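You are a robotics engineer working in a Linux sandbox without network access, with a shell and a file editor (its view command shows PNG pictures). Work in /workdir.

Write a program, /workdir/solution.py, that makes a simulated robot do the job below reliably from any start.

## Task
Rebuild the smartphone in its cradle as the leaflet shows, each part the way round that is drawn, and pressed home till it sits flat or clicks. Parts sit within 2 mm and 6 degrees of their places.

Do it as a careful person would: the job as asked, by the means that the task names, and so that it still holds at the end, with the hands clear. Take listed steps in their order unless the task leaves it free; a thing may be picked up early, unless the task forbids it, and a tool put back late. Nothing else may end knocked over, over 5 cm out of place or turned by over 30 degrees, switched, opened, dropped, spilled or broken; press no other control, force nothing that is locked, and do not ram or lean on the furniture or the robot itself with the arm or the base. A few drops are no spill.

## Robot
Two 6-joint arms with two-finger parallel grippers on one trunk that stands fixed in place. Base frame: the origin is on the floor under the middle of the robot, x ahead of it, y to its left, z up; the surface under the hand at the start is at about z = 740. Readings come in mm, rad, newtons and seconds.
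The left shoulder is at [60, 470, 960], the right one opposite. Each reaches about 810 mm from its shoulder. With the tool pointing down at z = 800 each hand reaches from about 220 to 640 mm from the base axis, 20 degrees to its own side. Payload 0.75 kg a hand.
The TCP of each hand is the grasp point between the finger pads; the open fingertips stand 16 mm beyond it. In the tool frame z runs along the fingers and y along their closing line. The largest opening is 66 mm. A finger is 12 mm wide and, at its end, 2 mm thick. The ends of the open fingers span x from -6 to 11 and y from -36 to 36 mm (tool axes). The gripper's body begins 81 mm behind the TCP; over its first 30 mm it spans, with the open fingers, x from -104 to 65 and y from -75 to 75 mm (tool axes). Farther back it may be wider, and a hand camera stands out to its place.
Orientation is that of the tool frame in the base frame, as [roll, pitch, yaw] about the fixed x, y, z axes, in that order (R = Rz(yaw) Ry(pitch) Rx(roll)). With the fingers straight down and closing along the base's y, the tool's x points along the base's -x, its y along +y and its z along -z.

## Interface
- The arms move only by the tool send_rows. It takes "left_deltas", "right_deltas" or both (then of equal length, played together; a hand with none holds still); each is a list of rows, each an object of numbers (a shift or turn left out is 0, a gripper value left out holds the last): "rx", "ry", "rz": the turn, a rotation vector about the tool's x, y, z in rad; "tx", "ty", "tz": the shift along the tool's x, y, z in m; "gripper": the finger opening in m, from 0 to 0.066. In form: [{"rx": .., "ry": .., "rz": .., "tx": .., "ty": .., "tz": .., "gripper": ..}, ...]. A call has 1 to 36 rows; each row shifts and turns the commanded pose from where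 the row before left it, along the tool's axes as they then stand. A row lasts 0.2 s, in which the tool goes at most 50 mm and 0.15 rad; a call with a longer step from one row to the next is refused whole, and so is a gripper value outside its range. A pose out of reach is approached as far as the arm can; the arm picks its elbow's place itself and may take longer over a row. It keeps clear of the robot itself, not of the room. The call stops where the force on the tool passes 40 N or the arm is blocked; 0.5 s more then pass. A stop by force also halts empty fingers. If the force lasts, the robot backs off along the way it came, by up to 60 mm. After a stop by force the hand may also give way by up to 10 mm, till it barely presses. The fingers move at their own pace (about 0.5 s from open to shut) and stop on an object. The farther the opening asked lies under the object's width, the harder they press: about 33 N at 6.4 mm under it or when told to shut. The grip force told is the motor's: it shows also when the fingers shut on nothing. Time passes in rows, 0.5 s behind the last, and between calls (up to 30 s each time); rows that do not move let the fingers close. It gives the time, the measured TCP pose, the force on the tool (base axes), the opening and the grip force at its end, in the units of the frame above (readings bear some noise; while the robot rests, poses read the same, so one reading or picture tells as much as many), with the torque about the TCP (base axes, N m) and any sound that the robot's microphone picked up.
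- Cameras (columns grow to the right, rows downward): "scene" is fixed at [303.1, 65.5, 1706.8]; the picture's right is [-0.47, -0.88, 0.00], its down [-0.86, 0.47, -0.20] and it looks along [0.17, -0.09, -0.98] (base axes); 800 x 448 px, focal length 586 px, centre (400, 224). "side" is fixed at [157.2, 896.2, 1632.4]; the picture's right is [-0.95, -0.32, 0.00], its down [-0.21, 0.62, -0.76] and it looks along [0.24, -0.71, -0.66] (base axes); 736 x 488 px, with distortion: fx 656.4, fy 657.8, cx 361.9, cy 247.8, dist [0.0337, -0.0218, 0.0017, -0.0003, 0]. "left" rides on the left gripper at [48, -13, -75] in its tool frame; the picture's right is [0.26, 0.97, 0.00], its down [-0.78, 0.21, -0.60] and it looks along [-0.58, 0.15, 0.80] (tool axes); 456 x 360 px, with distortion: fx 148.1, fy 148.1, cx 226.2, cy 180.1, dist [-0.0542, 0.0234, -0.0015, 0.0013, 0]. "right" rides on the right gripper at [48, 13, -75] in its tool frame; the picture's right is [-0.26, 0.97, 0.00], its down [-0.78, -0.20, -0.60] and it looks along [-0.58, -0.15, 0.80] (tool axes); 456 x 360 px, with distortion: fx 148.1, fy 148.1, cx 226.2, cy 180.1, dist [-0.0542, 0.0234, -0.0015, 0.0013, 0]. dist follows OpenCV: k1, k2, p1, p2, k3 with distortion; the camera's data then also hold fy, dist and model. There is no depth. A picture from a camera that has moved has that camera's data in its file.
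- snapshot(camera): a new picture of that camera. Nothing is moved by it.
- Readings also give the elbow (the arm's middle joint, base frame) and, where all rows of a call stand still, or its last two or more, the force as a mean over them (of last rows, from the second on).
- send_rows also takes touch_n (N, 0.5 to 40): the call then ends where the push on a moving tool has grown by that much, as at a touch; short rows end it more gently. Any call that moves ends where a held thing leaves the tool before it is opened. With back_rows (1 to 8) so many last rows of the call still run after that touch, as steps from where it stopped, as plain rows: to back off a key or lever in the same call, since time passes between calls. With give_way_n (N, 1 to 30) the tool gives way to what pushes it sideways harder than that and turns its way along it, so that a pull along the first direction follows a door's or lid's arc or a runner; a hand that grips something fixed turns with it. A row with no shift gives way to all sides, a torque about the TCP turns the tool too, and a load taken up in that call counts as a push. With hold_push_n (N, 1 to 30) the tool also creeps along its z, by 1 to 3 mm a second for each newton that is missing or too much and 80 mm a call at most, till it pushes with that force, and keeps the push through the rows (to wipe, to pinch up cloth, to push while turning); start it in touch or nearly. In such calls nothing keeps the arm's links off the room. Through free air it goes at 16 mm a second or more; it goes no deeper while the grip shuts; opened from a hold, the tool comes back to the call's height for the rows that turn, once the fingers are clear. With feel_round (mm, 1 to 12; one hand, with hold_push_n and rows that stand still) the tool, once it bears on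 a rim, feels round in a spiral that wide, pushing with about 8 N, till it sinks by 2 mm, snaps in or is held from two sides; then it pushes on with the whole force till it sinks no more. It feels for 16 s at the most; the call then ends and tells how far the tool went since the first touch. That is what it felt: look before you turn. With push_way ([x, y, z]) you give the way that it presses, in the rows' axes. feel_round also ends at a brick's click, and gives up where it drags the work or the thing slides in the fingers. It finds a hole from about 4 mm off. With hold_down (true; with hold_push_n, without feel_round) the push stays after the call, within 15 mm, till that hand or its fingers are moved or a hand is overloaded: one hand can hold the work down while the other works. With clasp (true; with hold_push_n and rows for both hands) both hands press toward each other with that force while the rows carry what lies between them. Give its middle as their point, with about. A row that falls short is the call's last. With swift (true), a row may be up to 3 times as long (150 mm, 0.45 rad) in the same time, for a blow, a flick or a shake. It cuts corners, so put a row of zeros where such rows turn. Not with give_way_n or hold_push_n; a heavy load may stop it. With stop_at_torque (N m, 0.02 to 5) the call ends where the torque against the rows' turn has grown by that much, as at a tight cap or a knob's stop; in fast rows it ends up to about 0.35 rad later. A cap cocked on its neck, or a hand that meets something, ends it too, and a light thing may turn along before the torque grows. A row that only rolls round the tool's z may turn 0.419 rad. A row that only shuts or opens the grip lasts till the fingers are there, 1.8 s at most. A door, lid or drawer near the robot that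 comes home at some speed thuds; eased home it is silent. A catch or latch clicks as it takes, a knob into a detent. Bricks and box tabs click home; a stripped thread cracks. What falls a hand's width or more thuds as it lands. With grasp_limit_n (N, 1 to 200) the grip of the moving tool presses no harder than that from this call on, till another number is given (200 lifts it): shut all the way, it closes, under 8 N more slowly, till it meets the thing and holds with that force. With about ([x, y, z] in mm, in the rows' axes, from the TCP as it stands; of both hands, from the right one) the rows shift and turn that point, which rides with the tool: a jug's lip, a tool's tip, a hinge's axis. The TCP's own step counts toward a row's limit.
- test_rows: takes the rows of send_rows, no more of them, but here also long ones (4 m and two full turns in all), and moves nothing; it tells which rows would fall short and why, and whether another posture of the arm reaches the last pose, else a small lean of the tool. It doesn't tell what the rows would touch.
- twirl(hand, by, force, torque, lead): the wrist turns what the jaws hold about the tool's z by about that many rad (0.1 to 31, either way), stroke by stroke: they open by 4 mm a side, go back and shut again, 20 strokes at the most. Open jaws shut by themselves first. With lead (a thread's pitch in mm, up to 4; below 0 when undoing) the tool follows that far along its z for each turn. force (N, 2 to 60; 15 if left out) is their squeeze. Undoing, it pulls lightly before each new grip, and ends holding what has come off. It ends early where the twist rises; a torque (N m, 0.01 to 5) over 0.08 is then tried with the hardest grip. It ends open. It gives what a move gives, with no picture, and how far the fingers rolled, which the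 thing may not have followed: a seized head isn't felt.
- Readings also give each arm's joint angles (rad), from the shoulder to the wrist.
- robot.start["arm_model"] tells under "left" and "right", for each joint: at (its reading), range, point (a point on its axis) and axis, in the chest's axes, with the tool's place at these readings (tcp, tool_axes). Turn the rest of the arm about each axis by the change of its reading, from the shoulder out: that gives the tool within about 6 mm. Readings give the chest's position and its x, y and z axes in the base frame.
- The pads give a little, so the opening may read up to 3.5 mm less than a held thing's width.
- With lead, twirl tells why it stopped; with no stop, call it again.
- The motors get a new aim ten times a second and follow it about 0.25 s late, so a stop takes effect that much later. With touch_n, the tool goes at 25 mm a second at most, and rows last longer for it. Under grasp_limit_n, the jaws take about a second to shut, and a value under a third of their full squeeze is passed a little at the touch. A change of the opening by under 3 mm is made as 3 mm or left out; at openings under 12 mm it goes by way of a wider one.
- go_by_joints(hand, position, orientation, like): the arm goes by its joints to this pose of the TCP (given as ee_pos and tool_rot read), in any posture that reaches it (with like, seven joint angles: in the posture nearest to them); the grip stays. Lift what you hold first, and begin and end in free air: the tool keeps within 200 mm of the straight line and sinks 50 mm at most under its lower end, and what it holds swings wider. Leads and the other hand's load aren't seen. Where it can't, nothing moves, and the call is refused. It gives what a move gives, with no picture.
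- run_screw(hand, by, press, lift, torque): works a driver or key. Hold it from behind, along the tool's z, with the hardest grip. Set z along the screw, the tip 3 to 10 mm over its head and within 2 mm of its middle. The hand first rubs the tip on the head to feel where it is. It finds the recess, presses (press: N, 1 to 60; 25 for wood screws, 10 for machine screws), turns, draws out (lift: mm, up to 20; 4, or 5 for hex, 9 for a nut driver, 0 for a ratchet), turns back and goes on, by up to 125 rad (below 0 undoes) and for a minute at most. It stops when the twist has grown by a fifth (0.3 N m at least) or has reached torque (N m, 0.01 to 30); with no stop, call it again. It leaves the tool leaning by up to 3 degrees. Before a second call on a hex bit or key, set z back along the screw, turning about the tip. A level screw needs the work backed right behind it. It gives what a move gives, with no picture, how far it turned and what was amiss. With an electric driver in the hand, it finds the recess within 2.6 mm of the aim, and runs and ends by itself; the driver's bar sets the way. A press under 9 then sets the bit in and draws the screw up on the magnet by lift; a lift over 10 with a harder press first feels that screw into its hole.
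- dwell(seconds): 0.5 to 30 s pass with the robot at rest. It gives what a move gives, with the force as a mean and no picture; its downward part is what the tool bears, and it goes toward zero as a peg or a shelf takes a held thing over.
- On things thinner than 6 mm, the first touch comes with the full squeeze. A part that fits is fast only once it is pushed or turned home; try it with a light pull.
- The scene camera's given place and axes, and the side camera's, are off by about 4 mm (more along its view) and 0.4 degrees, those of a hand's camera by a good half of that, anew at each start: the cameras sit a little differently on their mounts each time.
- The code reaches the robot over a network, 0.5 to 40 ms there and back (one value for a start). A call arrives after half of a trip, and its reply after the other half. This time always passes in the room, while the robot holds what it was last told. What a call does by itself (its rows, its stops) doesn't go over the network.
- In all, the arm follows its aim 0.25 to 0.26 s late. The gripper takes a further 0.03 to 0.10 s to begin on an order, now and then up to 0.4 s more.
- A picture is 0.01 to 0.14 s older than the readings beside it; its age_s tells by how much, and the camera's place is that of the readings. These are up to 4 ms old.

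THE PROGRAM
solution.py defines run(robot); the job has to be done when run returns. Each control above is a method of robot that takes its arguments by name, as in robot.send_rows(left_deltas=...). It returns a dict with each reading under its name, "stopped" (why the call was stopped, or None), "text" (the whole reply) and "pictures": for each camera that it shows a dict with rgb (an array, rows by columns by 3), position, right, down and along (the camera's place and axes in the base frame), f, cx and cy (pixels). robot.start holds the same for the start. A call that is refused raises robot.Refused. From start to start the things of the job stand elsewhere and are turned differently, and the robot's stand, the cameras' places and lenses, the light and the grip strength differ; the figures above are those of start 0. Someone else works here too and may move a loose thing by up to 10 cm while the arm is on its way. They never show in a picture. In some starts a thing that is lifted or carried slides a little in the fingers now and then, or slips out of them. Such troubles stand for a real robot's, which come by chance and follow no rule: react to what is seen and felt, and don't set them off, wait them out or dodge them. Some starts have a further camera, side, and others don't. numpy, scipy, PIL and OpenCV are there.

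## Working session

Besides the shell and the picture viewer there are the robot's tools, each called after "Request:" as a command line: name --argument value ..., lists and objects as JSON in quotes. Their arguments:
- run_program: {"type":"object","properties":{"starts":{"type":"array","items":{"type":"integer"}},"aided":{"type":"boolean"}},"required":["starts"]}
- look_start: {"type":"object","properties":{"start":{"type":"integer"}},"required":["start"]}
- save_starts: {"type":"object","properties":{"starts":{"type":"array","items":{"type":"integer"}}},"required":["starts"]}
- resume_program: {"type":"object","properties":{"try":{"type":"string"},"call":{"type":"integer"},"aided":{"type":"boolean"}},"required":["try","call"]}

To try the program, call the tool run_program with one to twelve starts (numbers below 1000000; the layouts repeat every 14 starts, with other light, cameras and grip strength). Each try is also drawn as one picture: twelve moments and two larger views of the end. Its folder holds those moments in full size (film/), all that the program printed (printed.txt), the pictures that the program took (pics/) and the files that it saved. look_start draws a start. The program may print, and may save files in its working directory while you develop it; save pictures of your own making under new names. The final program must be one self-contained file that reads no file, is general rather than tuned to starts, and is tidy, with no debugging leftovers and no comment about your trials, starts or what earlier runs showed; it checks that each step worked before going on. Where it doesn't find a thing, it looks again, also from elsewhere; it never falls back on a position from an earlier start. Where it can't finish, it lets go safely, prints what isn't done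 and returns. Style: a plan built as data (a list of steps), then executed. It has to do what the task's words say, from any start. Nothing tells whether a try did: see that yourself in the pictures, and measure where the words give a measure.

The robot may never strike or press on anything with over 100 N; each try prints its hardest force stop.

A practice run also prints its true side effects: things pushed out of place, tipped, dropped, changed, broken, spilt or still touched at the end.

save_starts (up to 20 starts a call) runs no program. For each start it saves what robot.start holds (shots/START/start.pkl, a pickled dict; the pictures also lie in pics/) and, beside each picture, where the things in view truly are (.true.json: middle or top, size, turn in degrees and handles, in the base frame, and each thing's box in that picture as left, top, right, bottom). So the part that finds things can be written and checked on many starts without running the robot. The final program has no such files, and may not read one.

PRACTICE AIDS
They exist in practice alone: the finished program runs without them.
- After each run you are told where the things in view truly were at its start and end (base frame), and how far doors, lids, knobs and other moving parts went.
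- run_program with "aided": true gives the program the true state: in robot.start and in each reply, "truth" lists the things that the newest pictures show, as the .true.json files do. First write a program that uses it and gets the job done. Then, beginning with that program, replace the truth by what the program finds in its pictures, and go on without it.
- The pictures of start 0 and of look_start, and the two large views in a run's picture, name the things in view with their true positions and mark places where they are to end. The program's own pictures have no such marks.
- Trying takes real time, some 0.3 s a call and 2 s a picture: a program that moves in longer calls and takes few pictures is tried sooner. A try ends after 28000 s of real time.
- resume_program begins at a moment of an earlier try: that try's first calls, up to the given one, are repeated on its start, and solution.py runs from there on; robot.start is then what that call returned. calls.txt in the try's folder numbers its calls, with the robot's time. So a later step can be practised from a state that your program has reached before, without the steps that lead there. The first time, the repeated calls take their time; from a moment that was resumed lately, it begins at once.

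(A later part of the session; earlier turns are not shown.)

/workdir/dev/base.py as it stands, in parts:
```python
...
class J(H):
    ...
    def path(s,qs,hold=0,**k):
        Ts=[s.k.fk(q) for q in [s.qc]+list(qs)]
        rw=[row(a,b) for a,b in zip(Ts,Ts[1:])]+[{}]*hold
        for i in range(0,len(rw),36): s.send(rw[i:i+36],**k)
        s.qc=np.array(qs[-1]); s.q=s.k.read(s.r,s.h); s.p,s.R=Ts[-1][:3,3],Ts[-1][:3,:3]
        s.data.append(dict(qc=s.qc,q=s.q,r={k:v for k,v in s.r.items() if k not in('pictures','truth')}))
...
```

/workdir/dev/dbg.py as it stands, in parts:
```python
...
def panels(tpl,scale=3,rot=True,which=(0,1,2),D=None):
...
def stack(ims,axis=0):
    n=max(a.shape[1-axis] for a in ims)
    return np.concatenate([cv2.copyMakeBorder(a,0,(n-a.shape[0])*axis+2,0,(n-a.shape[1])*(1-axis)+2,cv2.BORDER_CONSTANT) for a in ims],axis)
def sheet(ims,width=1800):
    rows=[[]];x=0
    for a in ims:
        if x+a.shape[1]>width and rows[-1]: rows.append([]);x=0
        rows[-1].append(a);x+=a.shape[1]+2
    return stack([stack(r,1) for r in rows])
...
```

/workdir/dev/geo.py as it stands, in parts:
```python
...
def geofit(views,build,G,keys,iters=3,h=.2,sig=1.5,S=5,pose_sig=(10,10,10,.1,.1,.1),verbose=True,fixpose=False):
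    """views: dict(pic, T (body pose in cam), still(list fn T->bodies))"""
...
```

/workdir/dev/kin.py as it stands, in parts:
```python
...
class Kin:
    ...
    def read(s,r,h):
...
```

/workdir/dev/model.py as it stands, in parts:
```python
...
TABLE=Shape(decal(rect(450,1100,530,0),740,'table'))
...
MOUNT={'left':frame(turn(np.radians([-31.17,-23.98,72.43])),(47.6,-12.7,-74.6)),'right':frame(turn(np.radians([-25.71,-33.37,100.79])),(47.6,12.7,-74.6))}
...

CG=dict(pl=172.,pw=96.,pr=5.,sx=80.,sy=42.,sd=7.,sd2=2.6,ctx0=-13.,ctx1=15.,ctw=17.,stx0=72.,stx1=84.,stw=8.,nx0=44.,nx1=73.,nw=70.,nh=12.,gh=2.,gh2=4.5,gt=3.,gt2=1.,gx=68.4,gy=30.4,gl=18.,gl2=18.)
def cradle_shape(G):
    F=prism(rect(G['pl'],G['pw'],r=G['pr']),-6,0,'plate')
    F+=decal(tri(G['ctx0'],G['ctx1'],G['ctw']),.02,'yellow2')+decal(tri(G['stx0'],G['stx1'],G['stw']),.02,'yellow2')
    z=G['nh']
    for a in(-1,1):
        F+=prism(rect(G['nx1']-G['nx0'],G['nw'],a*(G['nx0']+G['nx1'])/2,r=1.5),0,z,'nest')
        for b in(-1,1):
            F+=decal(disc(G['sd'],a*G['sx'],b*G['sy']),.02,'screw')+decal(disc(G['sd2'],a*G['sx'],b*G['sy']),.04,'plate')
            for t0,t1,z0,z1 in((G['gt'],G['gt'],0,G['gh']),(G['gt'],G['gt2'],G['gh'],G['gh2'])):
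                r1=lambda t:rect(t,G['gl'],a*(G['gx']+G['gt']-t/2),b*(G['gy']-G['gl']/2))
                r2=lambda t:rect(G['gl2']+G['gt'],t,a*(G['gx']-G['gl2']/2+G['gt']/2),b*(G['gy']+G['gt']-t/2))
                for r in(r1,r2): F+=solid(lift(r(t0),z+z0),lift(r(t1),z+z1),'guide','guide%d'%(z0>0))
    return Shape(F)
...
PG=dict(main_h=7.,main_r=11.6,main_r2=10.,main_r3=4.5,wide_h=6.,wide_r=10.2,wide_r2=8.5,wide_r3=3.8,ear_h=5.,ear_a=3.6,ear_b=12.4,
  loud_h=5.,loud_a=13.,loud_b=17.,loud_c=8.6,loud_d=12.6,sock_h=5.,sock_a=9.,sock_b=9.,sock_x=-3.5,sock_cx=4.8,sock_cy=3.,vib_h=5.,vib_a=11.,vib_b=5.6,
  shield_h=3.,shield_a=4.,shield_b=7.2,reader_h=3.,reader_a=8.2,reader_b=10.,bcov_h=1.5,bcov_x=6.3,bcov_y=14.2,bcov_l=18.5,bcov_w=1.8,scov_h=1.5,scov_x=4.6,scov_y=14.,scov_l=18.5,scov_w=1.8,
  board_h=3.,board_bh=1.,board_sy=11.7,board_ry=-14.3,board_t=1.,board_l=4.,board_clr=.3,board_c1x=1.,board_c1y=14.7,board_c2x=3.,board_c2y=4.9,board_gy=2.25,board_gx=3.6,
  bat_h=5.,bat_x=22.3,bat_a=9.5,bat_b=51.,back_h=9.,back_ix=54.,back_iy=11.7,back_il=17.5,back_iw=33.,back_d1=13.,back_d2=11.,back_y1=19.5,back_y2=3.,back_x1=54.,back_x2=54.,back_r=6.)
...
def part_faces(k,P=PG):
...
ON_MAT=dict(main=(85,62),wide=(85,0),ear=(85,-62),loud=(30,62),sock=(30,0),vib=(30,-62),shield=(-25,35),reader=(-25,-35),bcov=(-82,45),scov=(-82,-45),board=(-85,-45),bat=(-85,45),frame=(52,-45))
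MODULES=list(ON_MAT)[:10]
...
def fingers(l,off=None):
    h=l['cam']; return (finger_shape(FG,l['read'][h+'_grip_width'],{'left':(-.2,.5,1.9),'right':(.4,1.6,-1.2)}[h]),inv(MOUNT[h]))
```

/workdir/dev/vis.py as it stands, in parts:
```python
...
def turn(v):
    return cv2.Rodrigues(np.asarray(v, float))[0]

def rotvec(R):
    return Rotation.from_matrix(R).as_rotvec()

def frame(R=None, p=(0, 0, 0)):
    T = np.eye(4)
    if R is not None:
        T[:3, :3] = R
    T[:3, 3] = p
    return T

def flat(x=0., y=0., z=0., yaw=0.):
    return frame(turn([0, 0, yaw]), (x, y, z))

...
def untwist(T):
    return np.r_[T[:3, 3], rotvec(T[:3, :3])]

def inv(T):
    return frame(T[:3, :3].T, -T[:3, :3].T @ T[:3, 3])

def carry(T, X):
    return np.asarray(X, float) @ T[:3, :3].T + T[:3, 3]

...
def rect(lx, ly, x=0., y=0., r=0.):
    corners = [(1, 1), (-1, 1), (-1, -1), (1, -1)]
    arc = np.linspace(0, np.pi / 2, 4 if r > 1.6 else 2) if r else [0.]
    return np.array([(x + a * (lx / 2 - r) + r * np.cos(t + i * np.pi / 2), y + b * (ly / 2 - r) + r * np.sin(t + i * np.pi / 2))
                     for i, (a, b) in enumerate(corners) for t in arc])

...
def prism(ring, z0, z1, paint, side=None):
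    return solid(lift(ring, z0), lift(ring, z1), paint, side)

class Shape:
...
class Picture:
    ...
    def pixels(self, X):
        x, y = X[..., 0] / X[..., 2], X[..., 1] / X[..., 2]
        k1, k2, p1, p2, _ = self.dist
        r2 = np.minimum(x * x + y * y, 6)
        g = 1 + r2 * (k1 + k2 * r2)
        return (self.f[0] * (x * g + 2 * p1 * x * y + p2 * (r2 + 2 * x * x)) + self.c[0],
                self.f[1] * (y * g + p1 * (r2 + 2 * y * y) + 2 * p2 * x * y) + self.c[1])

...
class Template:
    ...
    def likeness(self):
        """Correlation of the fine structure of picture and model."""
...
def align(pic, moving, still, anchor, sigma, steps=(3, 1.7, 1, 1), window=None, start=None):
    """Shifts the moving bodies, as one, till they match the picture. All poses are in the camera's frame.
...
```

```bash
cd /workdir; cat > tmp/f4.py <<'E'
import sys,pickle,time; sys.path.insert(0,'dev')
from geo import *
L=pickle.load(open('runs/004_start14/log.pkl','rb'))
Tm=flat(470,-170,746,np.radians(4)); Ts=pickle.load(open('tmp/f3.pkl','rb'))
# first the mat and the offsets, with the poses free
views=[]
for i,T in zip(range(31,46),Ts):
    pic=Picture(L[i]['pic']); pic.blur=.55
    views.append(dict(pic=pic,T=T,still=lambda T,f=fingers(L[i]):[f,(TABLE,T@inv(Tm))]))
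sel=[views[i] for i in(1,2,3,4,5,7,8,10,11,13)]
keys=['mat_h','mat_r','ped']
for k in MODULES: PG[k+'_ox']=PG[k+'_oy']=0.; keys+=[k+'_h']
geofit(sel,module_mat,PG,['mat_h','mat_r','mat_L','mat_W']+keys[3:],iters=3,S=3)
for k in MODULES:
    x,y=ON_MAT[k]; vs=[]
    for v in sel:
        c=carry(v['T'],(x,y,10)); u=v['pic'].pixels(c)
        if c[2]>10 and 25<u[0]<430 and 25<u[1]<335 and np.linalg.norm(c)<150:
            vs.append(dict(pic=v['pic'],T=v['T']@flat(x,y,7),sig=[.4,.4,.15,1e-3,1e-3,.005],still=lambda T,v=v:v['still'](v['T'])+[(Shape(prism(rect(230,190),-6,0,'mat')+prism(rect(PG[k+'_L']*.6,PG[k+'_W']*.6,x,y),0,7,'stand')),v['T'])]))
    for v in vs: v['T0']=v['T']
    geofit(vs,lambda P:Shape(part_faces(k,P)),PG,[q for q in PG if q.startswith(k+'_') and q[-3:] not in('_ox','_oy')],iters=3,S=4,verbose=False,sig=.7)
    print('   ',len(vs),{n:(c@np.linalg.inv(YCC).T).round().astype(int).tolist() for n,c in zip(vs[0]['tpl'].kept,vs[0]['tpl'].colours) if '|' not in n})
    cv2.imwrite(f'tmp/part_{k}.png',sheet([panels(v['tpl'],3) for v in vs[:3]],1800))
cv2.imwrite('tmp/a.png',stack([cv2.imread(f'tmp/part_{k}.png') for k in MODULES[:8]]))
pickle.dump(PG,open('tmp/PG.pkl','wb'))
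E
time python3 tmp/f4.py
```

```text
0 rms [17.97 18.97 26.72 22.87 23.81 21.49 21.19 23.86 16.82 27.24] maxd 1.5076393460848376
1 rms [17.51 18.59 26.39 22.47 22.78 20.37 20.51 22.74 16.57 26.88] maxd 0.8347408026890444
2 rms [17.31 18.41 26.1  22.47 22.42 20.04 20.47 22.34 16.52 26.78] maxd 0.11912295987176436
mat_h=5.94±0.04, mat_r=7.55±0.22, mat_L=229.90±0.05, mat_W=190.15±0.07, main_h=7.41±0.05, wide_h=6.37±0.05, ear_h=4.88±0.07, loud_h=5.56±0.04, sock_h=5.30±0.05, vib_h=5.85±0.07, shield_h=3.16±0.07, reader_h=3.32±0.06, bcov_h=2.00±0.05, scov_h=1.75±0.05
main_h=7.49±0.09, main_r=11.24±0.10, main_r2=9.55±0.08, main_r3=4.29±0.21, main_L=13.60±0.19, main_W=13.58±0.15
    3 {'finger': [50, 48, 44], 'iris': [59, 69, 124], 'lens': [40, 39, 34], 'maincam': [208, 161, 59], 'mat': [160, 153, 135], 'ring': [246, 240, 225]}
wide_h=6.63±0.06, wide_r=9.75±0.05, wide_r2=7.84±0.06, wide_r3=3.68±0.14, wide_L=11.15±0.09, wide_W=11.64±0.06
    5 {'finger': [46, 45, 42], 'iris': [60, 72, 134], 'lens': [37, 36, 33], 'mat': [178, 172, 153], 'ring': [213, 209, 197], 'widecam': [43, 42, 39]}
ear_h=5.03±0.12, ear_a=3.74±0.11, ear_b=12.74±0.23, ear_L=9.49±0.11, ear_W=17.68±0.12
    2 {'mat': [174, 167, 148], 'red': [181, 67, 50], 'slot': [47, 41, 38]}
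loud_h=5.62±0.06, loud_a=12.31±0.04, loud_b=16.42±0.05, loud_c=8.02±0.06, loud_d=12.15±0.07, loud_L=17.75±0.06, loud_W=21.95±0.05
    5 {'cone': [81, 82, 80], 'finger': [68, 66, 59], 'mat': [171, 164, 148], 'rim': [191, 188, 176], 'speaker': [46, 45, 42]}
sock_h=5.66±0.08, sock_a=8.08±0.07, sock_b=9.14±0.07, sock_x=-4.49±0.04, sock_cx=4.65±0.09, sock_cy=3.00±0.09, sock_L=17.82±0.07, sock_W=13.72±0.06
    6 {'blue': [55, 96, 166], 'chip': [47, 49, 51], 'mat': [169, 161, 143], 'tin': [203, 200, 188]}
vib_h=5.71±0.12, vib_a=10.82±0.13, vib_b=5.82±0.11, vib_L=15.50±0.17, vib_W=10.84±0.14
    3 {'mat': [156, 150, 135], 'orange': [142, 74, 34], 'silver': [197, 195, 186]}
shield_h=3.52±0.11, shield_a=3.99±0.04, shield_b=7.02±0.05, shield_L=17.76±0.10, shield_W=23.75±0.08
    6 {'copper': [188, 113, 57], 'dot': [50, 32, 21], 'mat': [175, 168, 149]}
reader_h=3.74±0.13, reader_a=7.87±0.14, reader_b=9.88±0.15, reader_L=13.68±0.12, reader_W=16.89±0.11
    3 {'dot': [77, 55, 35], 'gold': [228, 176, 63], 'mat': [160, 153, 132], 'white': [236, 227, 204]}
bcov_h=2.29±0.08, bcov_x=5.99±0.02, bcov_y=13.96±0.05, bcov_l=18.01±0.10, bcov_w=1.65±0.03, bcov_L=24.11±0.06, bcov_W=54.85±0.08
    4 {'gold': [245, 200, 90], 'greycover': [123, 123, 120], 'mat': [165, 159, 143]}
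scov_h=1.93±0.09, scov_x=4.49±0.02, scov_y=13.94±0.08, scov_l=18.17±0.15, scov_w=1.66±0.04, scov_L=18.04±0.04, scov_W=54.85±0.11
    3 {'blackcover': [53, 51, 49], 'gold': [234, 188, 83], 'mat': [167, 160, 144], 'table': [100, 135, 155]}
real	0m27.989s
user	0m27.661s
sys	0m0.276s
```

```bash
cd /workdir; cat > tmp/f5.py <<'E'
import sys,pickle,time; sys.path.insert(0,'dev')
from geo import *
L=pickle.load(open('runs/004_start14/log.pkl','rb')); L8=pickle.load(open('runs/008_start14/log.pkl','rb')); L9=pickle.load(open('runs/009_start14/log.pkl','rb'))
S=cradle_shape(CG); Tc=flat(540,44,746,0)
views=[]
for l in [L[16],L[17],L[19],L[20],L[22],L8[0],L9[9],L9[11],L9[13],L9[22]]:
    pic=Picture(l['pic']); pic.blur=.55; C=inv(pic.pose)
    still=lambda T,f=fingers(l):[f,(TABLE,T@inv(Tc))]
    T=C@Tc; t=time.time()
    sh,A,tpl=align(pic,[(S,T)],still(T),T,[6,6,6,.05,.05,.05],steps=(7,5,3,1.7,1,1))
    print(untwist(sh)*[1,1,1,57.3,57.3,57.3],round(tpl.likeness(),2),round(time.time()-t,2))
    views.append(dict(pic=pic,T=T@sh,still=still,tpl=tpl))
geofit(views,cradle_shape,CG,[k for k in CG if k not in('stx0',)],iters=5,S=3,sig=3,h=.3)
for v,l in zip(views,range(20)): print(untwist(inv(inv(v['pic'].pose)@Tc)@v['T'])*[1,1,1,57.3,57.3,57.3])
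print({n:(c@np.linalg.inv(YCC).T).round().astype(int).tolist() for n,c in zip(views[3]['tpl'].kept,views[3]['tpl'].colours)})
cv2.imwrite('tmp/a.png',sheet([panels(v['tpl'],2) for v in [views[i] for i in (2,3,5,7)]]))
E
time python3 tmp/f5.py
```

```text
[-0.11  5.35 -1.21  2.49  2.97 -1.98] 0.74 0.16
[ -6.24  15.15 -16.65   1.15   2.63  -2.48] 0.77 0.12
[ 5.5  12.37 -2.36  3.03  1.6  -0.62] 0.58 0.3
[ 1.42  5.62 -2.26  5.36  3.71 -1.87] 0.67 0.27
[ 3.46  1.91 -2.6  -0.24  1.81 -3.47] 0.72 0.22
[ 5.19 11.18 -1.23  3.17  0.47 -0.07] 0.66 0.19
[-1.07 -2.21 -3.25 -3.73  1.57 -3.35] 0.72 0.18
[ 0.58  1.28  0.43  1.02  1.51 -3.54] 0.72 0.18
[-0.38 -0.34 -1.14 -0.23  2.22 -3.31] 0.53 0.39
[-0.65 -0.23  8.79  2.25  0.22  1.62] 0.8 0.13
0 rms [21.9  25.93 25.83 25.75 31.32 28.57 26.45 21.41 22.83 18.58] maxd 2.0911333484446044
1 rms [18.98 23.98 24.41 21.93 23.82 24.51 24.92 17.01 21.78 16.58] maxd 0.7311407895113309
2 rms [16.41 21.46 21.58 17.96 20.03 20.12 22.35 14.32 20.55 14.86] maxd 0.4295531807197623
3 rms [14.55 17.05 18.95 15.16 17.61 15.8  18.28 12.67 19.36 13.98] maxd 0.3528725130870161
4 rms [13.73 14.05 17.02 13.98 15.72 15.15 16.78 11.99 18.77 13.72] maxd 0.30787138121234486
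pl=173.66±0.06, pw=98.19±0.04, pr=4.69±0.15, sx=80.32±0.03, sy=42.69±0.03, sd=7.03±0.03, sd2=2.97±0.05, ctx0=-14.05±0.03, ctx1=15.84±0.08, ctw=17.90±0.05, stx1=85.63±0.44, stw=10.17±0.74, nx0=43.62±0.02, nx1=72.36±0.03, nw=69.30±0.04, nh=11.12±0.03, gh=3.21±0.06, gh2=3.48±0.06, gt=3.37±0.04, gt2=0.24±0.07, gx=67.67±0.04, gy=30.03±0.03, gl=17.90±0.06, gl2=17.52±0.09
[ 0.98  5.41 -1.77  1.38  1.95 -2.29]
[ -7.27  15.38 -15.11   2.92   3.64  -2.23]
[ 5.81 11.66 -2.06  2.99  1.04 -0.75]
[ 2.37  5.41 -3.    2.25  2.35 -2.13]
[ 2.99  2.13 -1.49  1.34  1.4  -3.05]
[ 5.45 11.28 -0.77  3.38  1.8  -0.19]
[-1.03 -1.86 -1.08  0.61  1.25 -3.36]
[ 0.08  1.51 -0.45  1.13  1.14 -3.36]
[-0.24 -1.57 -1.11 -0.02  1.19 -3.15]
[-0.21  0.96  8.56  2.09 -0.2   1.29]
{'finger': [31, 35, 32], 'guide': [152, 161, 150], 'guide0|1': [102, 98, 80], 'guide0|2': [138, 135, 118], 'guide0|3': [83, 78, 65], 'guide1|0': [169, 165, 141], 'guide1|1': [154, 152, 133], 'guide1|2': [158, 159, 145], 'guide1|3': [166, 162, 140], 'nest': [194, 189, 165], 'nest|2': [114, 113, 99], 'nest|3': [103, 102, 91], 'plate': [57, 59, 56], 'plate|2': [49, 42, 38], 'screw': [199, 201, 187], 'table': [92, 117, 127], 'yellow2': [183, 143, 34]}
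real	0m34.308s
user	0m33.670s
sys	0m0.440s
```

View /workdir/tmp/a.png

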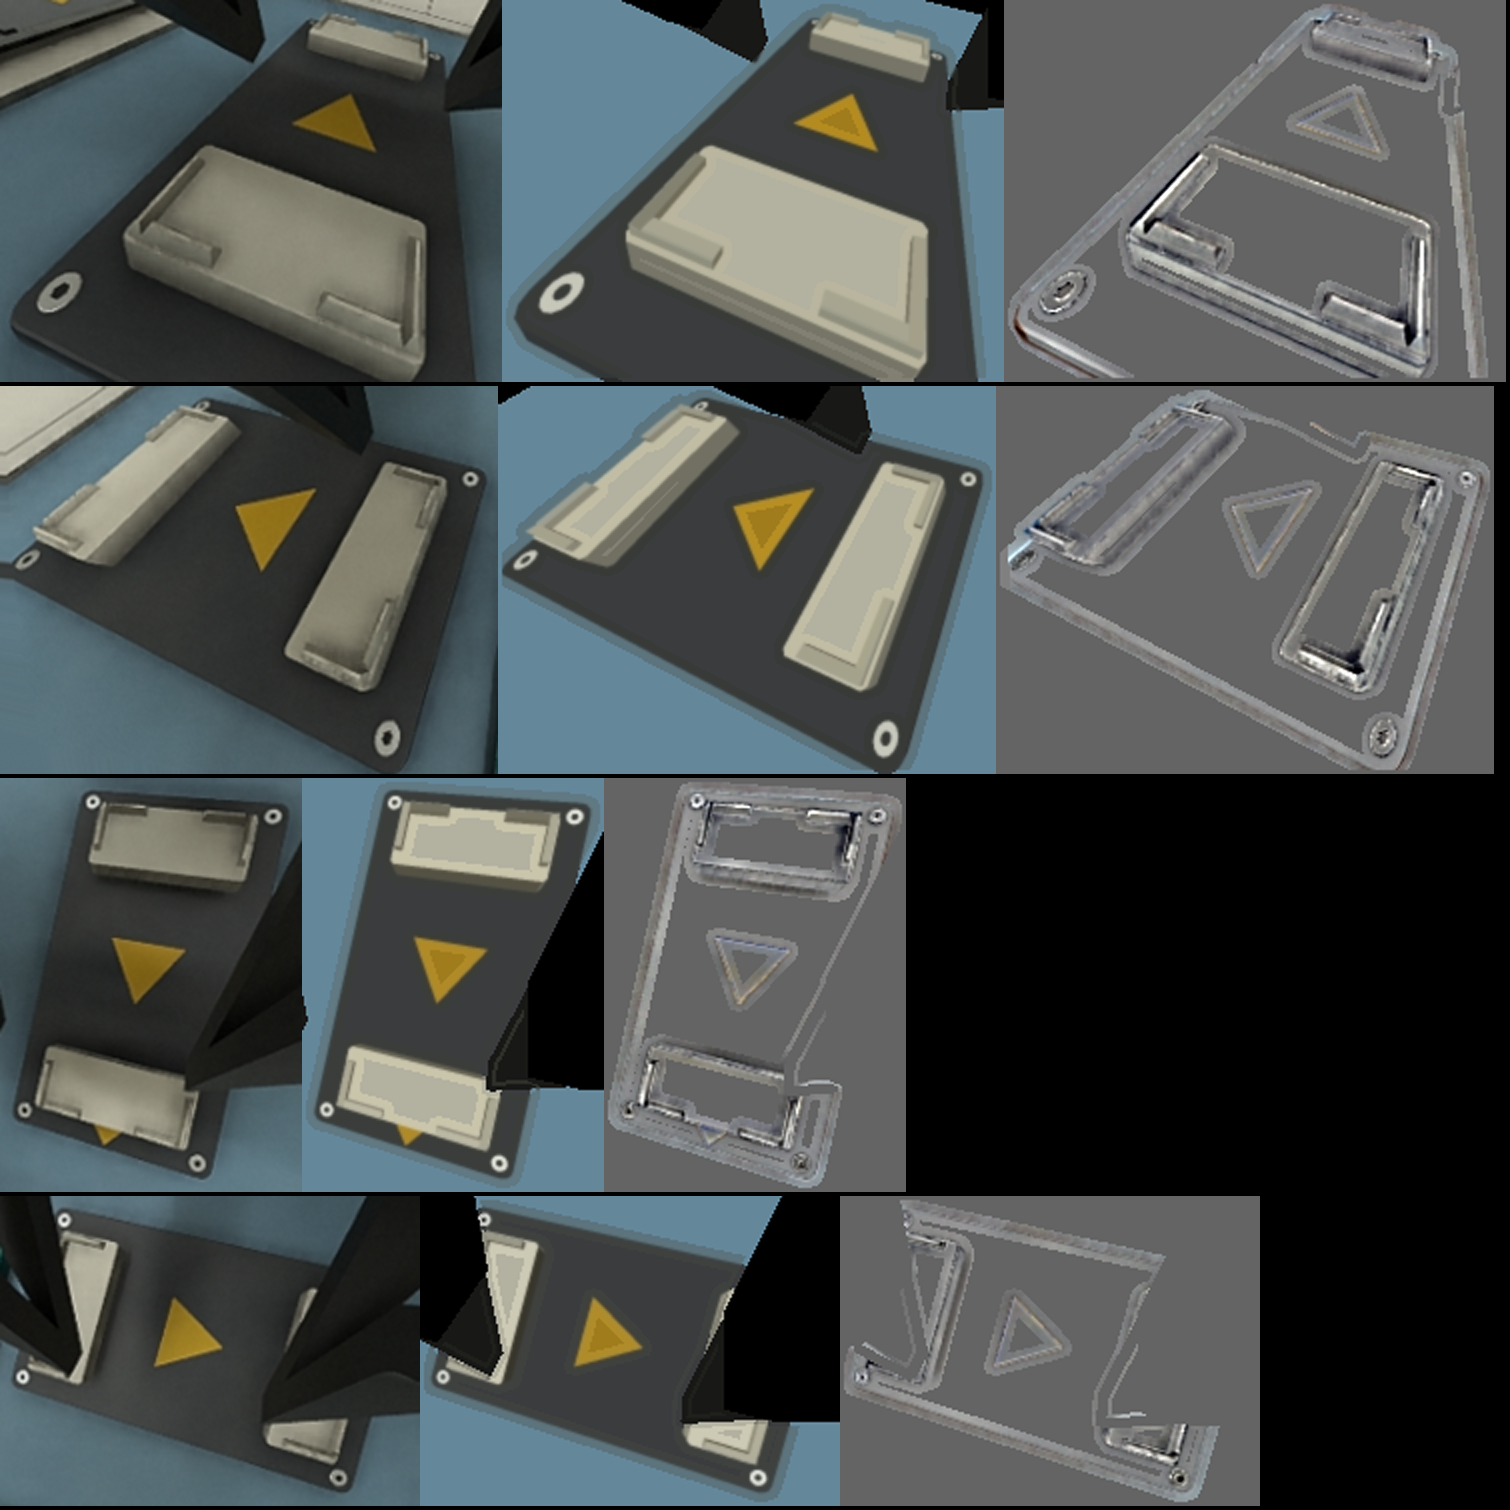

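```bash
cd /workdir; python3 - <<'E'
s=open('dev/model.py').read()
a=s.index("CG=dict("); b=s.index("def cradle_shape")
s=s[:a]+"CG=dict(pl=175.6,pw=99.4,pr=4.8,sx=81.1,sy=43.1,sd=7.,sd2=3.,ctx0=-14.1,ctx1=16.,ctw=18.,stx0=72.,stx1=86.4,stw=10.3,nx0=44.1,nx1=73.1,nw=70.,nh=11.3,gh=2.8,gh2=3.9,gt=3.4,gt2=.8,gx=68.4,gy=30.4,gl=18.,gl2=17.7)\n"+s[b:]
open('dev/model.py','w').write(s)
E
cat > dev/arm0.py <<'E'
from vis import *
UPPER=(59.55,300.);FORE=300.;HAND=199.7
TOOL=frame(np.array([[0,0,1.],[0,1,0],[-1,0,0]]),(HAND,0,0))
LINKS=[(0,0,0),(0,0,0),(UPPER[0],0,UPPER[1]),(FORE,0,0),(0,0,0),(0,0,0)]
AXES=np.eye(3)[[2,1,1,0,1,0]]
def fk(q,side,jac=False):
    T=frame(None,(60,470*side,960)); P=[];A=[]
    for i in range(6):
        T=T@frame(turn(AXES[i]*(q[i]-(np.pi/2 if i==2 else 0))),LINKS[i]); P.append(T[:3,3]); A.append(T[:3,:3]@AXES[i])
    T=T@TOOL
    if not jac: return T
    P,A=np.array(P),np.array(A)
    return T,np.vstack([np.cross(A,T[:3,3]-P).T,A.T]),P,A
def joints(r,h):
    q=np.array(r[h+'_joint angles'])[[0,1,3,4,5,6]]
    return q*([-1,1,1,-1,1,-1] if h=='left' else 1)
SIDE={'left':1,'right':-1}
def readpose(r,h): return frame(Rotation.from_euler('xyz',r[h+'_tool_rot']).as_matrix(),r[h+'_ee_pos'])
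E
cat > tmp/k1.py <<'E'
import sys,pickle,time; sys.path.insert(0,'dev')
from geo import *; from arm0 import *
logs={n:pickle.load(open(f'runs/{n}_start14/log.pkl','rb')) for n in('004','005','008','009')}
for l in [logs['004'][i] for i in(0,4,6,31,44)]+[logs['008'][0],logs['009'][9]]:
    h=l['cam']; print(untwist(inv(readpose(l['read'],h))@fk(joints(l['read'],h),SIDE[h]))*[1,1,1,1e3,1e3,1e3], (inv(readpose(l['read'],h))@Picture(l['pic']).pose)[:3,3])
S=cradle_shape(CG); Tc=flat(540,44,746,0); out=[]
for n,ls in [('005',logs['005']),('008',logs['008']),('004',[logs['004'][i] for i in(15,16,18,19,20,21,22)]),('009',[logs['009'][i] for i in(9,11,13)])]:
  sh=None
  for i,l in enumerate(ls):
    if l['cam']!='left': continue
    pic=Picture(l['pic']); pic.blur=.55; C=inv(pic.pose); T=C@Tc
    if n in('004','009'): sh=None
    sh,A,tpl=align(pic,[(S,T)],[fingers(l),(TABLE,C)],T,[16,16,16,.1,.1,.1],steps=(7,5,3,1.7,1,1) if sh is None else (3,1.7,1,1),start=sh)
    out.append(dict(run=n,i=i,tag=l['tag'],read=l['read'],cam=Tc@inv(T@sh),like=tpl.likeness(),A=A,cmd=l['cmd']))
pickle.dump(out,open('tmp/k1.pkl','wb'))
for o in out[::6]: print(o['run'],o['tag'],round(o['like'],2),np.sqrt(np.diag(np.linalg.inv(o['A'])))*[1,1,1,1e3,1e3,1e3])
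E
time python3 tmp/k1.py; sed -n 1,60p runs/005_start14/solution.py
```

```text
[ 0.64 -0.42  0.81  0.93  1.37  0.42] [ 47.27 -13.92 -74.99]
[ 0.55 -0.11  0.25  0.53  2.51  0.31] [ 46.69 -13.83 -74.76]
[ 0.05 -0.08 -0.22 -0.55  1.34  0.48] [ 46.72 -11.86 -74.66]
[-0.   -0.57  0.43  1.41  2.35 -0.81] [ 47.15  12.54 -74.27]
[-0.15  0.04 -0.07 -1.5   1.58 -1.81] [ 47.86  12.3  -74.49]
[ 0.69  0.43 -0.37 -1.48  1.45 -0.22] [ 48.37 -11.46 -74.67]
[-0.26 -0.01 -0.08 -1.56  0.77  0.6 ] [ 48.41 -13.41 -74.46]
005 a 0.9 [0.08 0.09 0.24 7.76 4.75 1.46]
005 j0 -5 0.87 [0.07 0.07 0.14 3.76 2.54 1.09]
005 j1 5 0.85 [0.06 0.06 0.12 3.19 2.23 0.93]
005 j2 5 0.86 [0.06 0.06 0.13 3.47 2.41 0.99]
005 j2 -5 0.86 [0.07 0.07 0.16 3.99 2.7  1.15]
005 j3 -5 0.85 [0.07 0.07 0.15 3.89 2.67 1.14]
005 j4 5 0.86 [0.06 0.06 0.13 3.54 2.44 1.01]
005 j5 5 0.86 [0.06 0.07 0.13 3.62 2.39 1.02]
005 j5 -5 0.86 [0.06 0.07 0.13 3.59 2.37 1.03]
008 none 0.87 [0.05 0.05 0.09 2.76 1.82 0.78]
008 A 0.86 [0.05 0.05 0.1  3.02 1.98 0.82]
008 B 0.86 [0.06 0.06 0.11 3.24 2.15 0.88]
008 B 0.86 [0.06 0.06 0.11 3.23 2.12 0.87]
008 C 0.87 [0.06 0.06 0.1  3.17 2.1  0.85]
008 D 0.87 [0.06 0.06 0.11 3.26 2.17 0.86]
004 540,43,860,0,0 0.46 [ 0.71  0.89  1.73 38.82 23.09  9.08]
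004 600,0,805,-90,25 0.9 [0.02 0.04 0.04 1.6  0.77 0.77]
import sys; sys.path.insert(0,'/workdir/dev')
from base import *
def run(robot):
    L=J(robot,'left')
    L.goT((450,100,900),down(0,0))
    L.goT((450,100,900),down(-90,0))
    L.goT((450,100,900),down(-180,0)); print(L.q)
    L.goT((520,45,870),down(-180,-35)); print(L.q)
    L.snap('a');L.snap('scene','scene');L.snap('side','side')
    L.goT((585,45,820),down(-180,-35)); print(L.q,L.qc,L.r['text'])
    L.snap('a');L.snap('scene','scene');L.snap('side','side')
    q0=L.qc.copy()
    amp=[0.016,0.028,0.04,0.03,0.03,0.03]
    for j in range(6):
        for k in list(range(1,11))+list(range(9,-11,-1))+list(range(-9,1)):
            q=q0.copy(); q[j]+=amp[j]*k/10
            L.path([q],1); L.data[-1]['j']=j
            if k%5==0: L.snap(f'j{j} {k}')
    pickle.dump(L.log,open('log.pkl','wb'));pickle.dump(L.data,open('data.pkl','wb'))
real	0m17.973s
user	0m17.624s
sys	0m0.320s
```

```bash
cd /workdir; cat > tmp/k2.py <<'E'
import sys,pickle,time; sys.path.insert(0,'dev')
from geo import *; from arm0 import *; from plot import *
out=pickle.load(open('tmp/k1.pkl','rb'))
mount=inv(flat(-.2,.5,1.9))@MOUNT['left']
for run in('005','008'):
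  print(run)
  for o in out:
    if o['run']!=run: continue
    R=readpose(o['read'],'left'); Tt=o['cam']@inv(mount)
    print(o['tag'].ljust(8),R[:3,3],Tt[:3,3]-R[:3,3],rotvec(Tt[:3,:3]@R[:3,:3].T)*1e3, joints(o['read'],'left').round(3)*1000)
E
python3 tmp/k2.py
```

```text
005
a        [520.2  44.3 875. ] [-7.05 -9.5   2.42] [-65.36 -28.4    2.36] [-887.  820. 1026.  567.  962. 2000.]
a        [582.4  43.7 819.9] [-5.54 -9.02  3.05] [-61.34 -29.93   2.42] [-806. 1121.  627.  503. 1014. 2147.]
j0 5     [583.1  42.2 818.7] [-5.38 -9.36  2.93] [-59.28 -29.56   4.29] [-806. 1127.  616.  501. 1012. 2152.]
j0 10    [578.7  38.7 818.2] [-5.63 -9.46  2.81] [-57.41 -30.42   3.48] [-815. 1129.  613.  499. 1021. 2150.]
j0 5     [579.6  37.  818.5] [-5.53 -9.18  3.25] [-59.62 -29.16   4.56] [-815. 1129.  613.  501. 1011. 2152.]
j0 0     [582.   40.2 818.4] [-5.47 -9.11  2.97] [-59.06 -28.03   3.73] [-810. 1131.  611.  503. 1014. 2152.]
j0 -5    [585.5  44.2 817.8] [-5.49 -9.27  2.99] [-57.94 -30.03   3.97] [-803. 1131.  611.  504. 1011. 2150.]
j0 -10   [589.2  47.3 819.6] [-5.66 -8.69  3.35] [-59.71 -31.47   4.34] [-794. 1141.  583.  497. 1031. 2155.]
j0 -5    [588.6  47.9 817. ] [-5.37 -9.15  3.16] [-58.3  -29.87   4.3 ] [-794. 1140.  597.  497. 1021. 2152.]
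j0 0     [586.5  46.7 816.4] [-5.36 -9.15  2.85] [-58.45 -31.55   4.21] [-798. 1140.  595.  496. 1026. 2152.]
j1 5     [586.   45.9 814.2] [-5.33 -9.35  2.88] [-55.98 -29.11   5.01] [-798. 1140.  606.  497. 1016. 2155.]
j1 10    [583.2  47.8 802.9] [-5.53 -9.11  2.58] [-57.06 -30.33   5.51] [-799. 1152.  616.  496. 1012. 2154.]
j1 5     [583.1  48.1 802.7] [-5.55 -9.34  3.07] [-57.44 -31.76   4.93] [-799. 1152.  611.  496. 1016. 2155.]
j1 0     [584.2  47.1 804.7] [-5.39 -9.57  3.01] [-59.13 -30.17   5.59] [-799. 1150.  613.  501. 1009. 2155.]
j1 -5    [584.1  47.5 810.2] [-5.47 -9.36  3.12] [-58.06 -28.85   4.64] [-801. 1141.  611.  501. 1019. 2152.]
j1 -10   [585.5  44.9 818.8] [-5.5  -9.52  3.  ] [-55.64 -30.9    3.24] [-801. 1131.  607.  499. 1018. 2154.]
j1 -5    [585.9  45.3 818.6] [-5.69 -9.55  3.02] [-56.71 -29.81   2.98] [-801. 1127.  618.  506. 1011. 2145.]
j1 0     [584.6  44.3 817. ] [-5.63 -9.21  2.87] [-57.57 -30.47   4.47] [-801. 1127.  621.  497. 1007. 2150.]
j2 5     [581.9  47.2 812. ] [-5.22 -9.11  2.75] [-59.19 -30.29   4.84] [-801. 1131.  628.  497. 1018. 2147.]
j2 10    [579.5  49.2 805.6] [-5.14 -9.39  2.78] [-58.48 -30.3    5.33] [-803. 1129.  649.  499. 1009. 2149.]
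j2 5     [581.7  47.6 809.4] [-5.59 -9.03  2.69] [-59.7  -31.12   5.36] [-803. 1138.  618.  497. 1025. 2157.]
j2 0     [584.2  44.  814.7] [-5.44 -9.17  2.97] [-58.46 -31.48   5.31] [-803. 1143.  597.  494. 1025. 2159.]
j2 -5    [586.5  41.7 819.9] [-5.48 -9.01  3.25] [-58.44 -30.66   4.54] [-803. 1147.  574.  496. 1028. 2155.]
j2 -10   [589.8  38.7 827.4] [-5.67 -8.67  3.1 ] [-58.76 -31.14   3.18] [-803. 1148.  553.  497. 1028. 2161.]
j2 -5    [588.3  40.3 822.8] [-5.54 -9.25  3.13] [-59.96 -30.19   3.91] [-803. 1143.  576.  501. 1018. 2154.]
j2 0     [583.3  45.4 810.6] [-5.54 -9.27  2.9 ] [-55.76 -30.27   4.61] [-803. 1140.  616.  501. 1014. 2149.]
j3 5     [582.7  42.7 813.8] [-5.17 -9.25  2.98] [-58.83 -29.82   4.77] [-803. 1140.  604.  485. 1018. 2150.]
j3 10    [581.7  42.  813.7] [-5.24 -8.95  3.3 ] [-60.67 -29.14   6.72] [-803. 1141.  597.  476. 1025. 2150.]
j3 5     [582.2  40.8 813.7] [-5.36 -9.19  3.16] [-56.96 -29.57   5.43] [-803. 1140.  602.  476. 1014. 2150.]
j3 0     [582.6  44.  811.6] [-5.32 -9.28  2.91] [-57.86 -29.04   4.36] [-803. 1140.  611.  494. 1014. 2150.]
j3 -5    [586.3  45.1 816.1] [-5.66 -9.36  2.99] [-59.03 -30.54   3.68] [-803. 1140.  606.  515. 1016. 2152.]
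j3 -10   [587.   46.6 816.4] [-5.73 -9.27  2.79] [-59.52 -30.23   2.77] [-803. 1141.  602.  524. 1021. 2154.]
j3 -5    [587.   45.9 816.7] [-5.62 -9.64  2.92] [-56.74 -30.67   2.99] [-803. 1140.  604.  522. 1018. 2150.]
j3 0     [584.3  44.  814.8] [-5.43 -9.34  3.05] [-58.53 -30.41   4.03] [-803. 1140.  602.  501. 1019. 2155.]
j4 5     [582.3  45.8 810.5] [-5.55 -9.53  3.06] [-55.76 -31.32   5.46] [-803. 1138.  618.  497. 1018. 2154.]
j4 10    [580.2  49.4 810. ] [-5.28 -8.97  2.69] [-60.71 -31.1    5.74] [-803. 1138.  616.  497. 1042. 2152.]
j4 5     [582.9  46.5 814. ] [-5.38 -8.93  2.61] [-56.04 -30.44   5.28] [-803. 1140.  606.  501. 1033. 2154.]
j4 0     [584.4  44.3 815.8] [-5.63 -9.03  3.01] [-58.67 -31.12   4.98] [-803. 1140.  599.  501. 1025. 2155.]
j4 -5    [586.1  40.7 818.1] [-5.49 -9.39  2.94] [-58.42 -28.96   3.58] [-803. 1140.  597.  497. 1007. 2159.]
j4 -10   [587.8  38.7 820.9] [-5.87 -9.2   3.22] [-59.15 -31.05   2.78] [-803. 1143.  583.  499. 1005. 2155.]
j4 -5    [585.2  41.3 815.5] [-5.68 -9.3   3.06] [-58.7  -29.91   5.11] [-803. 1141.  600.  497. 1007. 2152.]
j4 0     [583.7  43.5 814.6] [-5.51 -9.31  2.72] [-57.33 -30.24   4.27] [-803. 1140.  604.  496. 1019. 2159.]
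j5 5     [583.9  43.4 814.7] [-5.53 -9.34  2.75] [-57.19 -30.16   4.35] [-803. 1140.  602.  496. 1019. 2147.]
j5 10    [584.   43.2 814.9] [-5.43 -9.22  2.65] [-57.02 -28.82   4.38] [-803. 1141.  600.  494. 1019. 2135.]
j5 5     [584.   43.2 815. ] [-5.23 -9.16  2.75] [-57.69 -29.33   5.58] [-803. 1140.  602.  496. 1018. 2135.]
j5 0     [584.3  44.8 814.3] [-5.66 -9.05  2.89] [-59.33 -31.01   3.03] [-803. 1141.  602.  503. 1023. 2150.]
j5 -5    [584.8  42.8 817.1] [-5.3  -9.12  3.07] [-59.28 -29.74   4.44] [-803. 1141.  592.  496. 1023. 2168.]
j5 -10   [584.9  43.2 817. ] [-5.41 -9.51  3.07] [-58.22 -30.08   3.52] [-803. 1141.  592.  496. 1025. 2183.]
j5 -5    [584.3  43.  812.9] [-5.52 -9.13  3.  ] [-58.48 -29.88   4.31] [-803. 1140.  611.  499. 1007. 2173.]
j5 0     [582.8  44.5 811.1] [-5.44 -9.54  2.78] [-57.57 -30.34   4.49] [-803. 1140.  614.  496. 1011. 2162.]
008
none     [570.8  44.6 799.4] [-5.47 -9.69  2.62] [-60.09 -28.63   4.62] [-819. 1110.  710.  525.  970. 2100.]
none     [572.   43.8 815.2] [-5.97 -9.46  2.58] [-59.91 -29.53   3.85] [-819. 1075.  735.  531.  963. 2093.]
none     [574.8  45.3 814.4] [-5.88 -9.55  2.88] [-57.11 -30.14   5.09] [-813. 1084.  717.  527.  970. 2100.]
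none     [573.5  45.8 804.1] [-5.61 -9.66  2.56] [-57.61 -29.1    5.12] [-813. 1100.  717.  524.  963. 2103.]
none     [573.   46.2 799.4] [-5.53 -9.46  2.67] [-60.12 -29.67   4.43] [-815. 1114.  705.  522.  972. 2108.]
none     [574.4  45.3 814.6] [-5.99 -9.56  2.91] [-59.28 -31.05   2.64] [-815. 1080.  723.  527.  967. 2098.]
none     [572.2  43.8 810.1] [-5.92 -9.44  2.96] [-60.01 -30.66   4.24] [-819. 1089.  721.  525.  969. 2100.]
none     [572.6  43.2 815.1] [-6.03 -9.46  2.7 ] [-57.56 -30.74   4.84] [-819. 1079.  726.  527.  967. 2098.]
A        [572.3  43.1 806.5] [-5.92 -9.78  2.74] [-59.6  -29.78   4.21] [-819. 1100.  710.  520.  969. 2105.]
A        [572.7  43.7 806.6] [-5.56 -9.31  2.63] [-58.86 -28.94   2.87] [-817. 1100.  712.  522.  969. 2103.]
A        [570.8  45.5 801.9] [-5.75 -9.55  2.78] [-59.43 -29.83   4.75] [-817. 1100.  724.  522.  967. 2105.]
A        [572.9  43.8 807.3] [-5.57 -9.52  2.78] [-60.72 -30.26   4.96] [-817. 1100.  710.  524.  970. 2107.]
A        [573.5  43.2 810. ] [-5.58 -9.62  3.05] [-57.4  -31.03   3.13] [-817. 1100.  698.  520.  979. 2108.]
A        [572.6  43.5 806.9] [-5.85 -9.28  2.66] [-59.54 -29.23   4.34] [-817. 1098.  712.  520.  969. 2108.]
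A        [570.9  44.8 800.5] [-5.62 -9.45  2.62] [-61.14 -28.72   4.07] [-817. 1101.  726.  522.  958. 2107.]
A        [571.7  45.2 802.6] [-5.58 -9.39  2.71] [-61.37 -28.87   4.85] [-817. 1103.  716.  520.  969. 2105.]
B        [573.2  44.8 809.1] [-5.77 -9.85  2.66] [-58.78 -29.63   3.89] [-817. 1093.  717.  527.  967. 2103.]
B        [572.7  44.8 807. ] [-5.65 -9.43  2.71] [-58.03 -31.1    4.39] [-815. 1098.  712.  520.  972. 2110.]
B        [571.7  43.7 807.8] [-5.72 -9.2   2.75] [-60.83 -29.39   4.16] [-817. 1089.  728.  524.  960. 2105.]
B        [572.   43.8 804.7] [-5.73 -9.51  2.86] [-58.3  -29.58   3.78] [-817. 1101.  714.  522.  969. 2107.]
B        [573.   43.4 810.9] [ -5.63 -10.     2.89] [-57.36 -30.31   2.44] [-819. 1093.  714.  527.  970. 2103.]
B        [572.2  43.2 809.4] [-5.76 -9.57  2.7 ] [-59.13 -29.91   4.2 ] [-819. 1096.  707.  518.  977. 2108.]
B        [572.6  44.6 809.1] [-5.77 -9.54  2.76] [-56.97 -30.94   4.22] [-817. 1094.  710.  520.  976. 2108.]
B        [572.7  43.1 809.6] [-5.99 -9.61  2.82] [-57.68 -29.51   3.2 ] [-819. 1093.  714.  522.  970. 2107.]
C        [572.9  43.5 809.6] [-5.81 -9.79  2.9 ] [-57.94 -30.29   3.19] [-817. 1094.  710.  522.  974. 2107.]
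C        [574.1  43.8 812.4] [-5.84 -9.46  2.69] [-60.21 -31.58   5.11] [-815. 1094.  703.  522.  977. 2107.]
C        [572.1  44.7 807.5] [-5.68 -9.49  2.65] [-56.83 -30.46   3.55] [-819. 1096.  716.  527.  974. 2101.]
C        [572.3  44.7 808.9] [-5.74 -9.79  2.63] [-55.67 -30.71   5.09] [-817. 1096.  710.  520.  979. 2107.]
C        [572.4  44.1 809.6] [-5.83 -9.3   2.58] [-58.74 -30.77   3.96] [-819. 1094.  710.  525.  977. 2103.]
C        [572.7  43.9 811.9] [-5.79 -9.44  2.88] [-59.54 -30.19   2.97] [-817. 1091.  710.  520.  977. 2105.]
C        [571.4  45.8 806.7] [-5.7  -9.53  2.72] [-59.93 -30.43   2.97] [-817. 1094.  719.  524.  974. 2101.]
C        [571.8  44.3 807.8] [-5.79 -9.46  2.75] [-58.8  -29.64   5.05] [-819. 1093.  723.  525.  967. 2103.]
D        [571.5  45.3 805.1] [-5.86 -9.48  2.92] [-61.29 -29.36   3.14] [-817. 1094.  724.  522.  967. 2107.]
D        [572.5  44.  811.4] [-6.06 -9.82  2.51] [-58.02 -30.24   3.57] [-819. 1087.  719.  524.  970. 2103.]
D        [572.2  47.1 807.9] [-5.76 -9.48  2.53] [-58.36 -29.52   3.4 ] [-815. 1089.  724.  524.  974. 2103.]
D        [572.   44.1 807.4] [-5.73 -9.63  2.85] [-57.62 -29.76   2.37] [-817. 1089.  730.  524.  958. 2101.]
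D        [571.3  45.1 807.1] [-5.68 -9.5   2.42] [-58.58 -29.81   4.58] [-817. 1089.  730.  520.  963. 2103.]
D        [573.3  44.8 810.1] [-5.92 -9.66  2.59] [-57.06 -30.61   3.73] [-815. 1091.  717.  522.  970. 2105.]
D        [574.   44.3 813. ] [-5.84 -9.54  2.85] [-57.35 -29.9    4.58] [-815. 1089.  710.  522.  976. 2107.]
D        [572.8  46.6 806.8] [-5.64 -9.45  2.65] [-58.64 -29.95   4.48] [-815. 1094.  717.  525.  974. 2108.]
```

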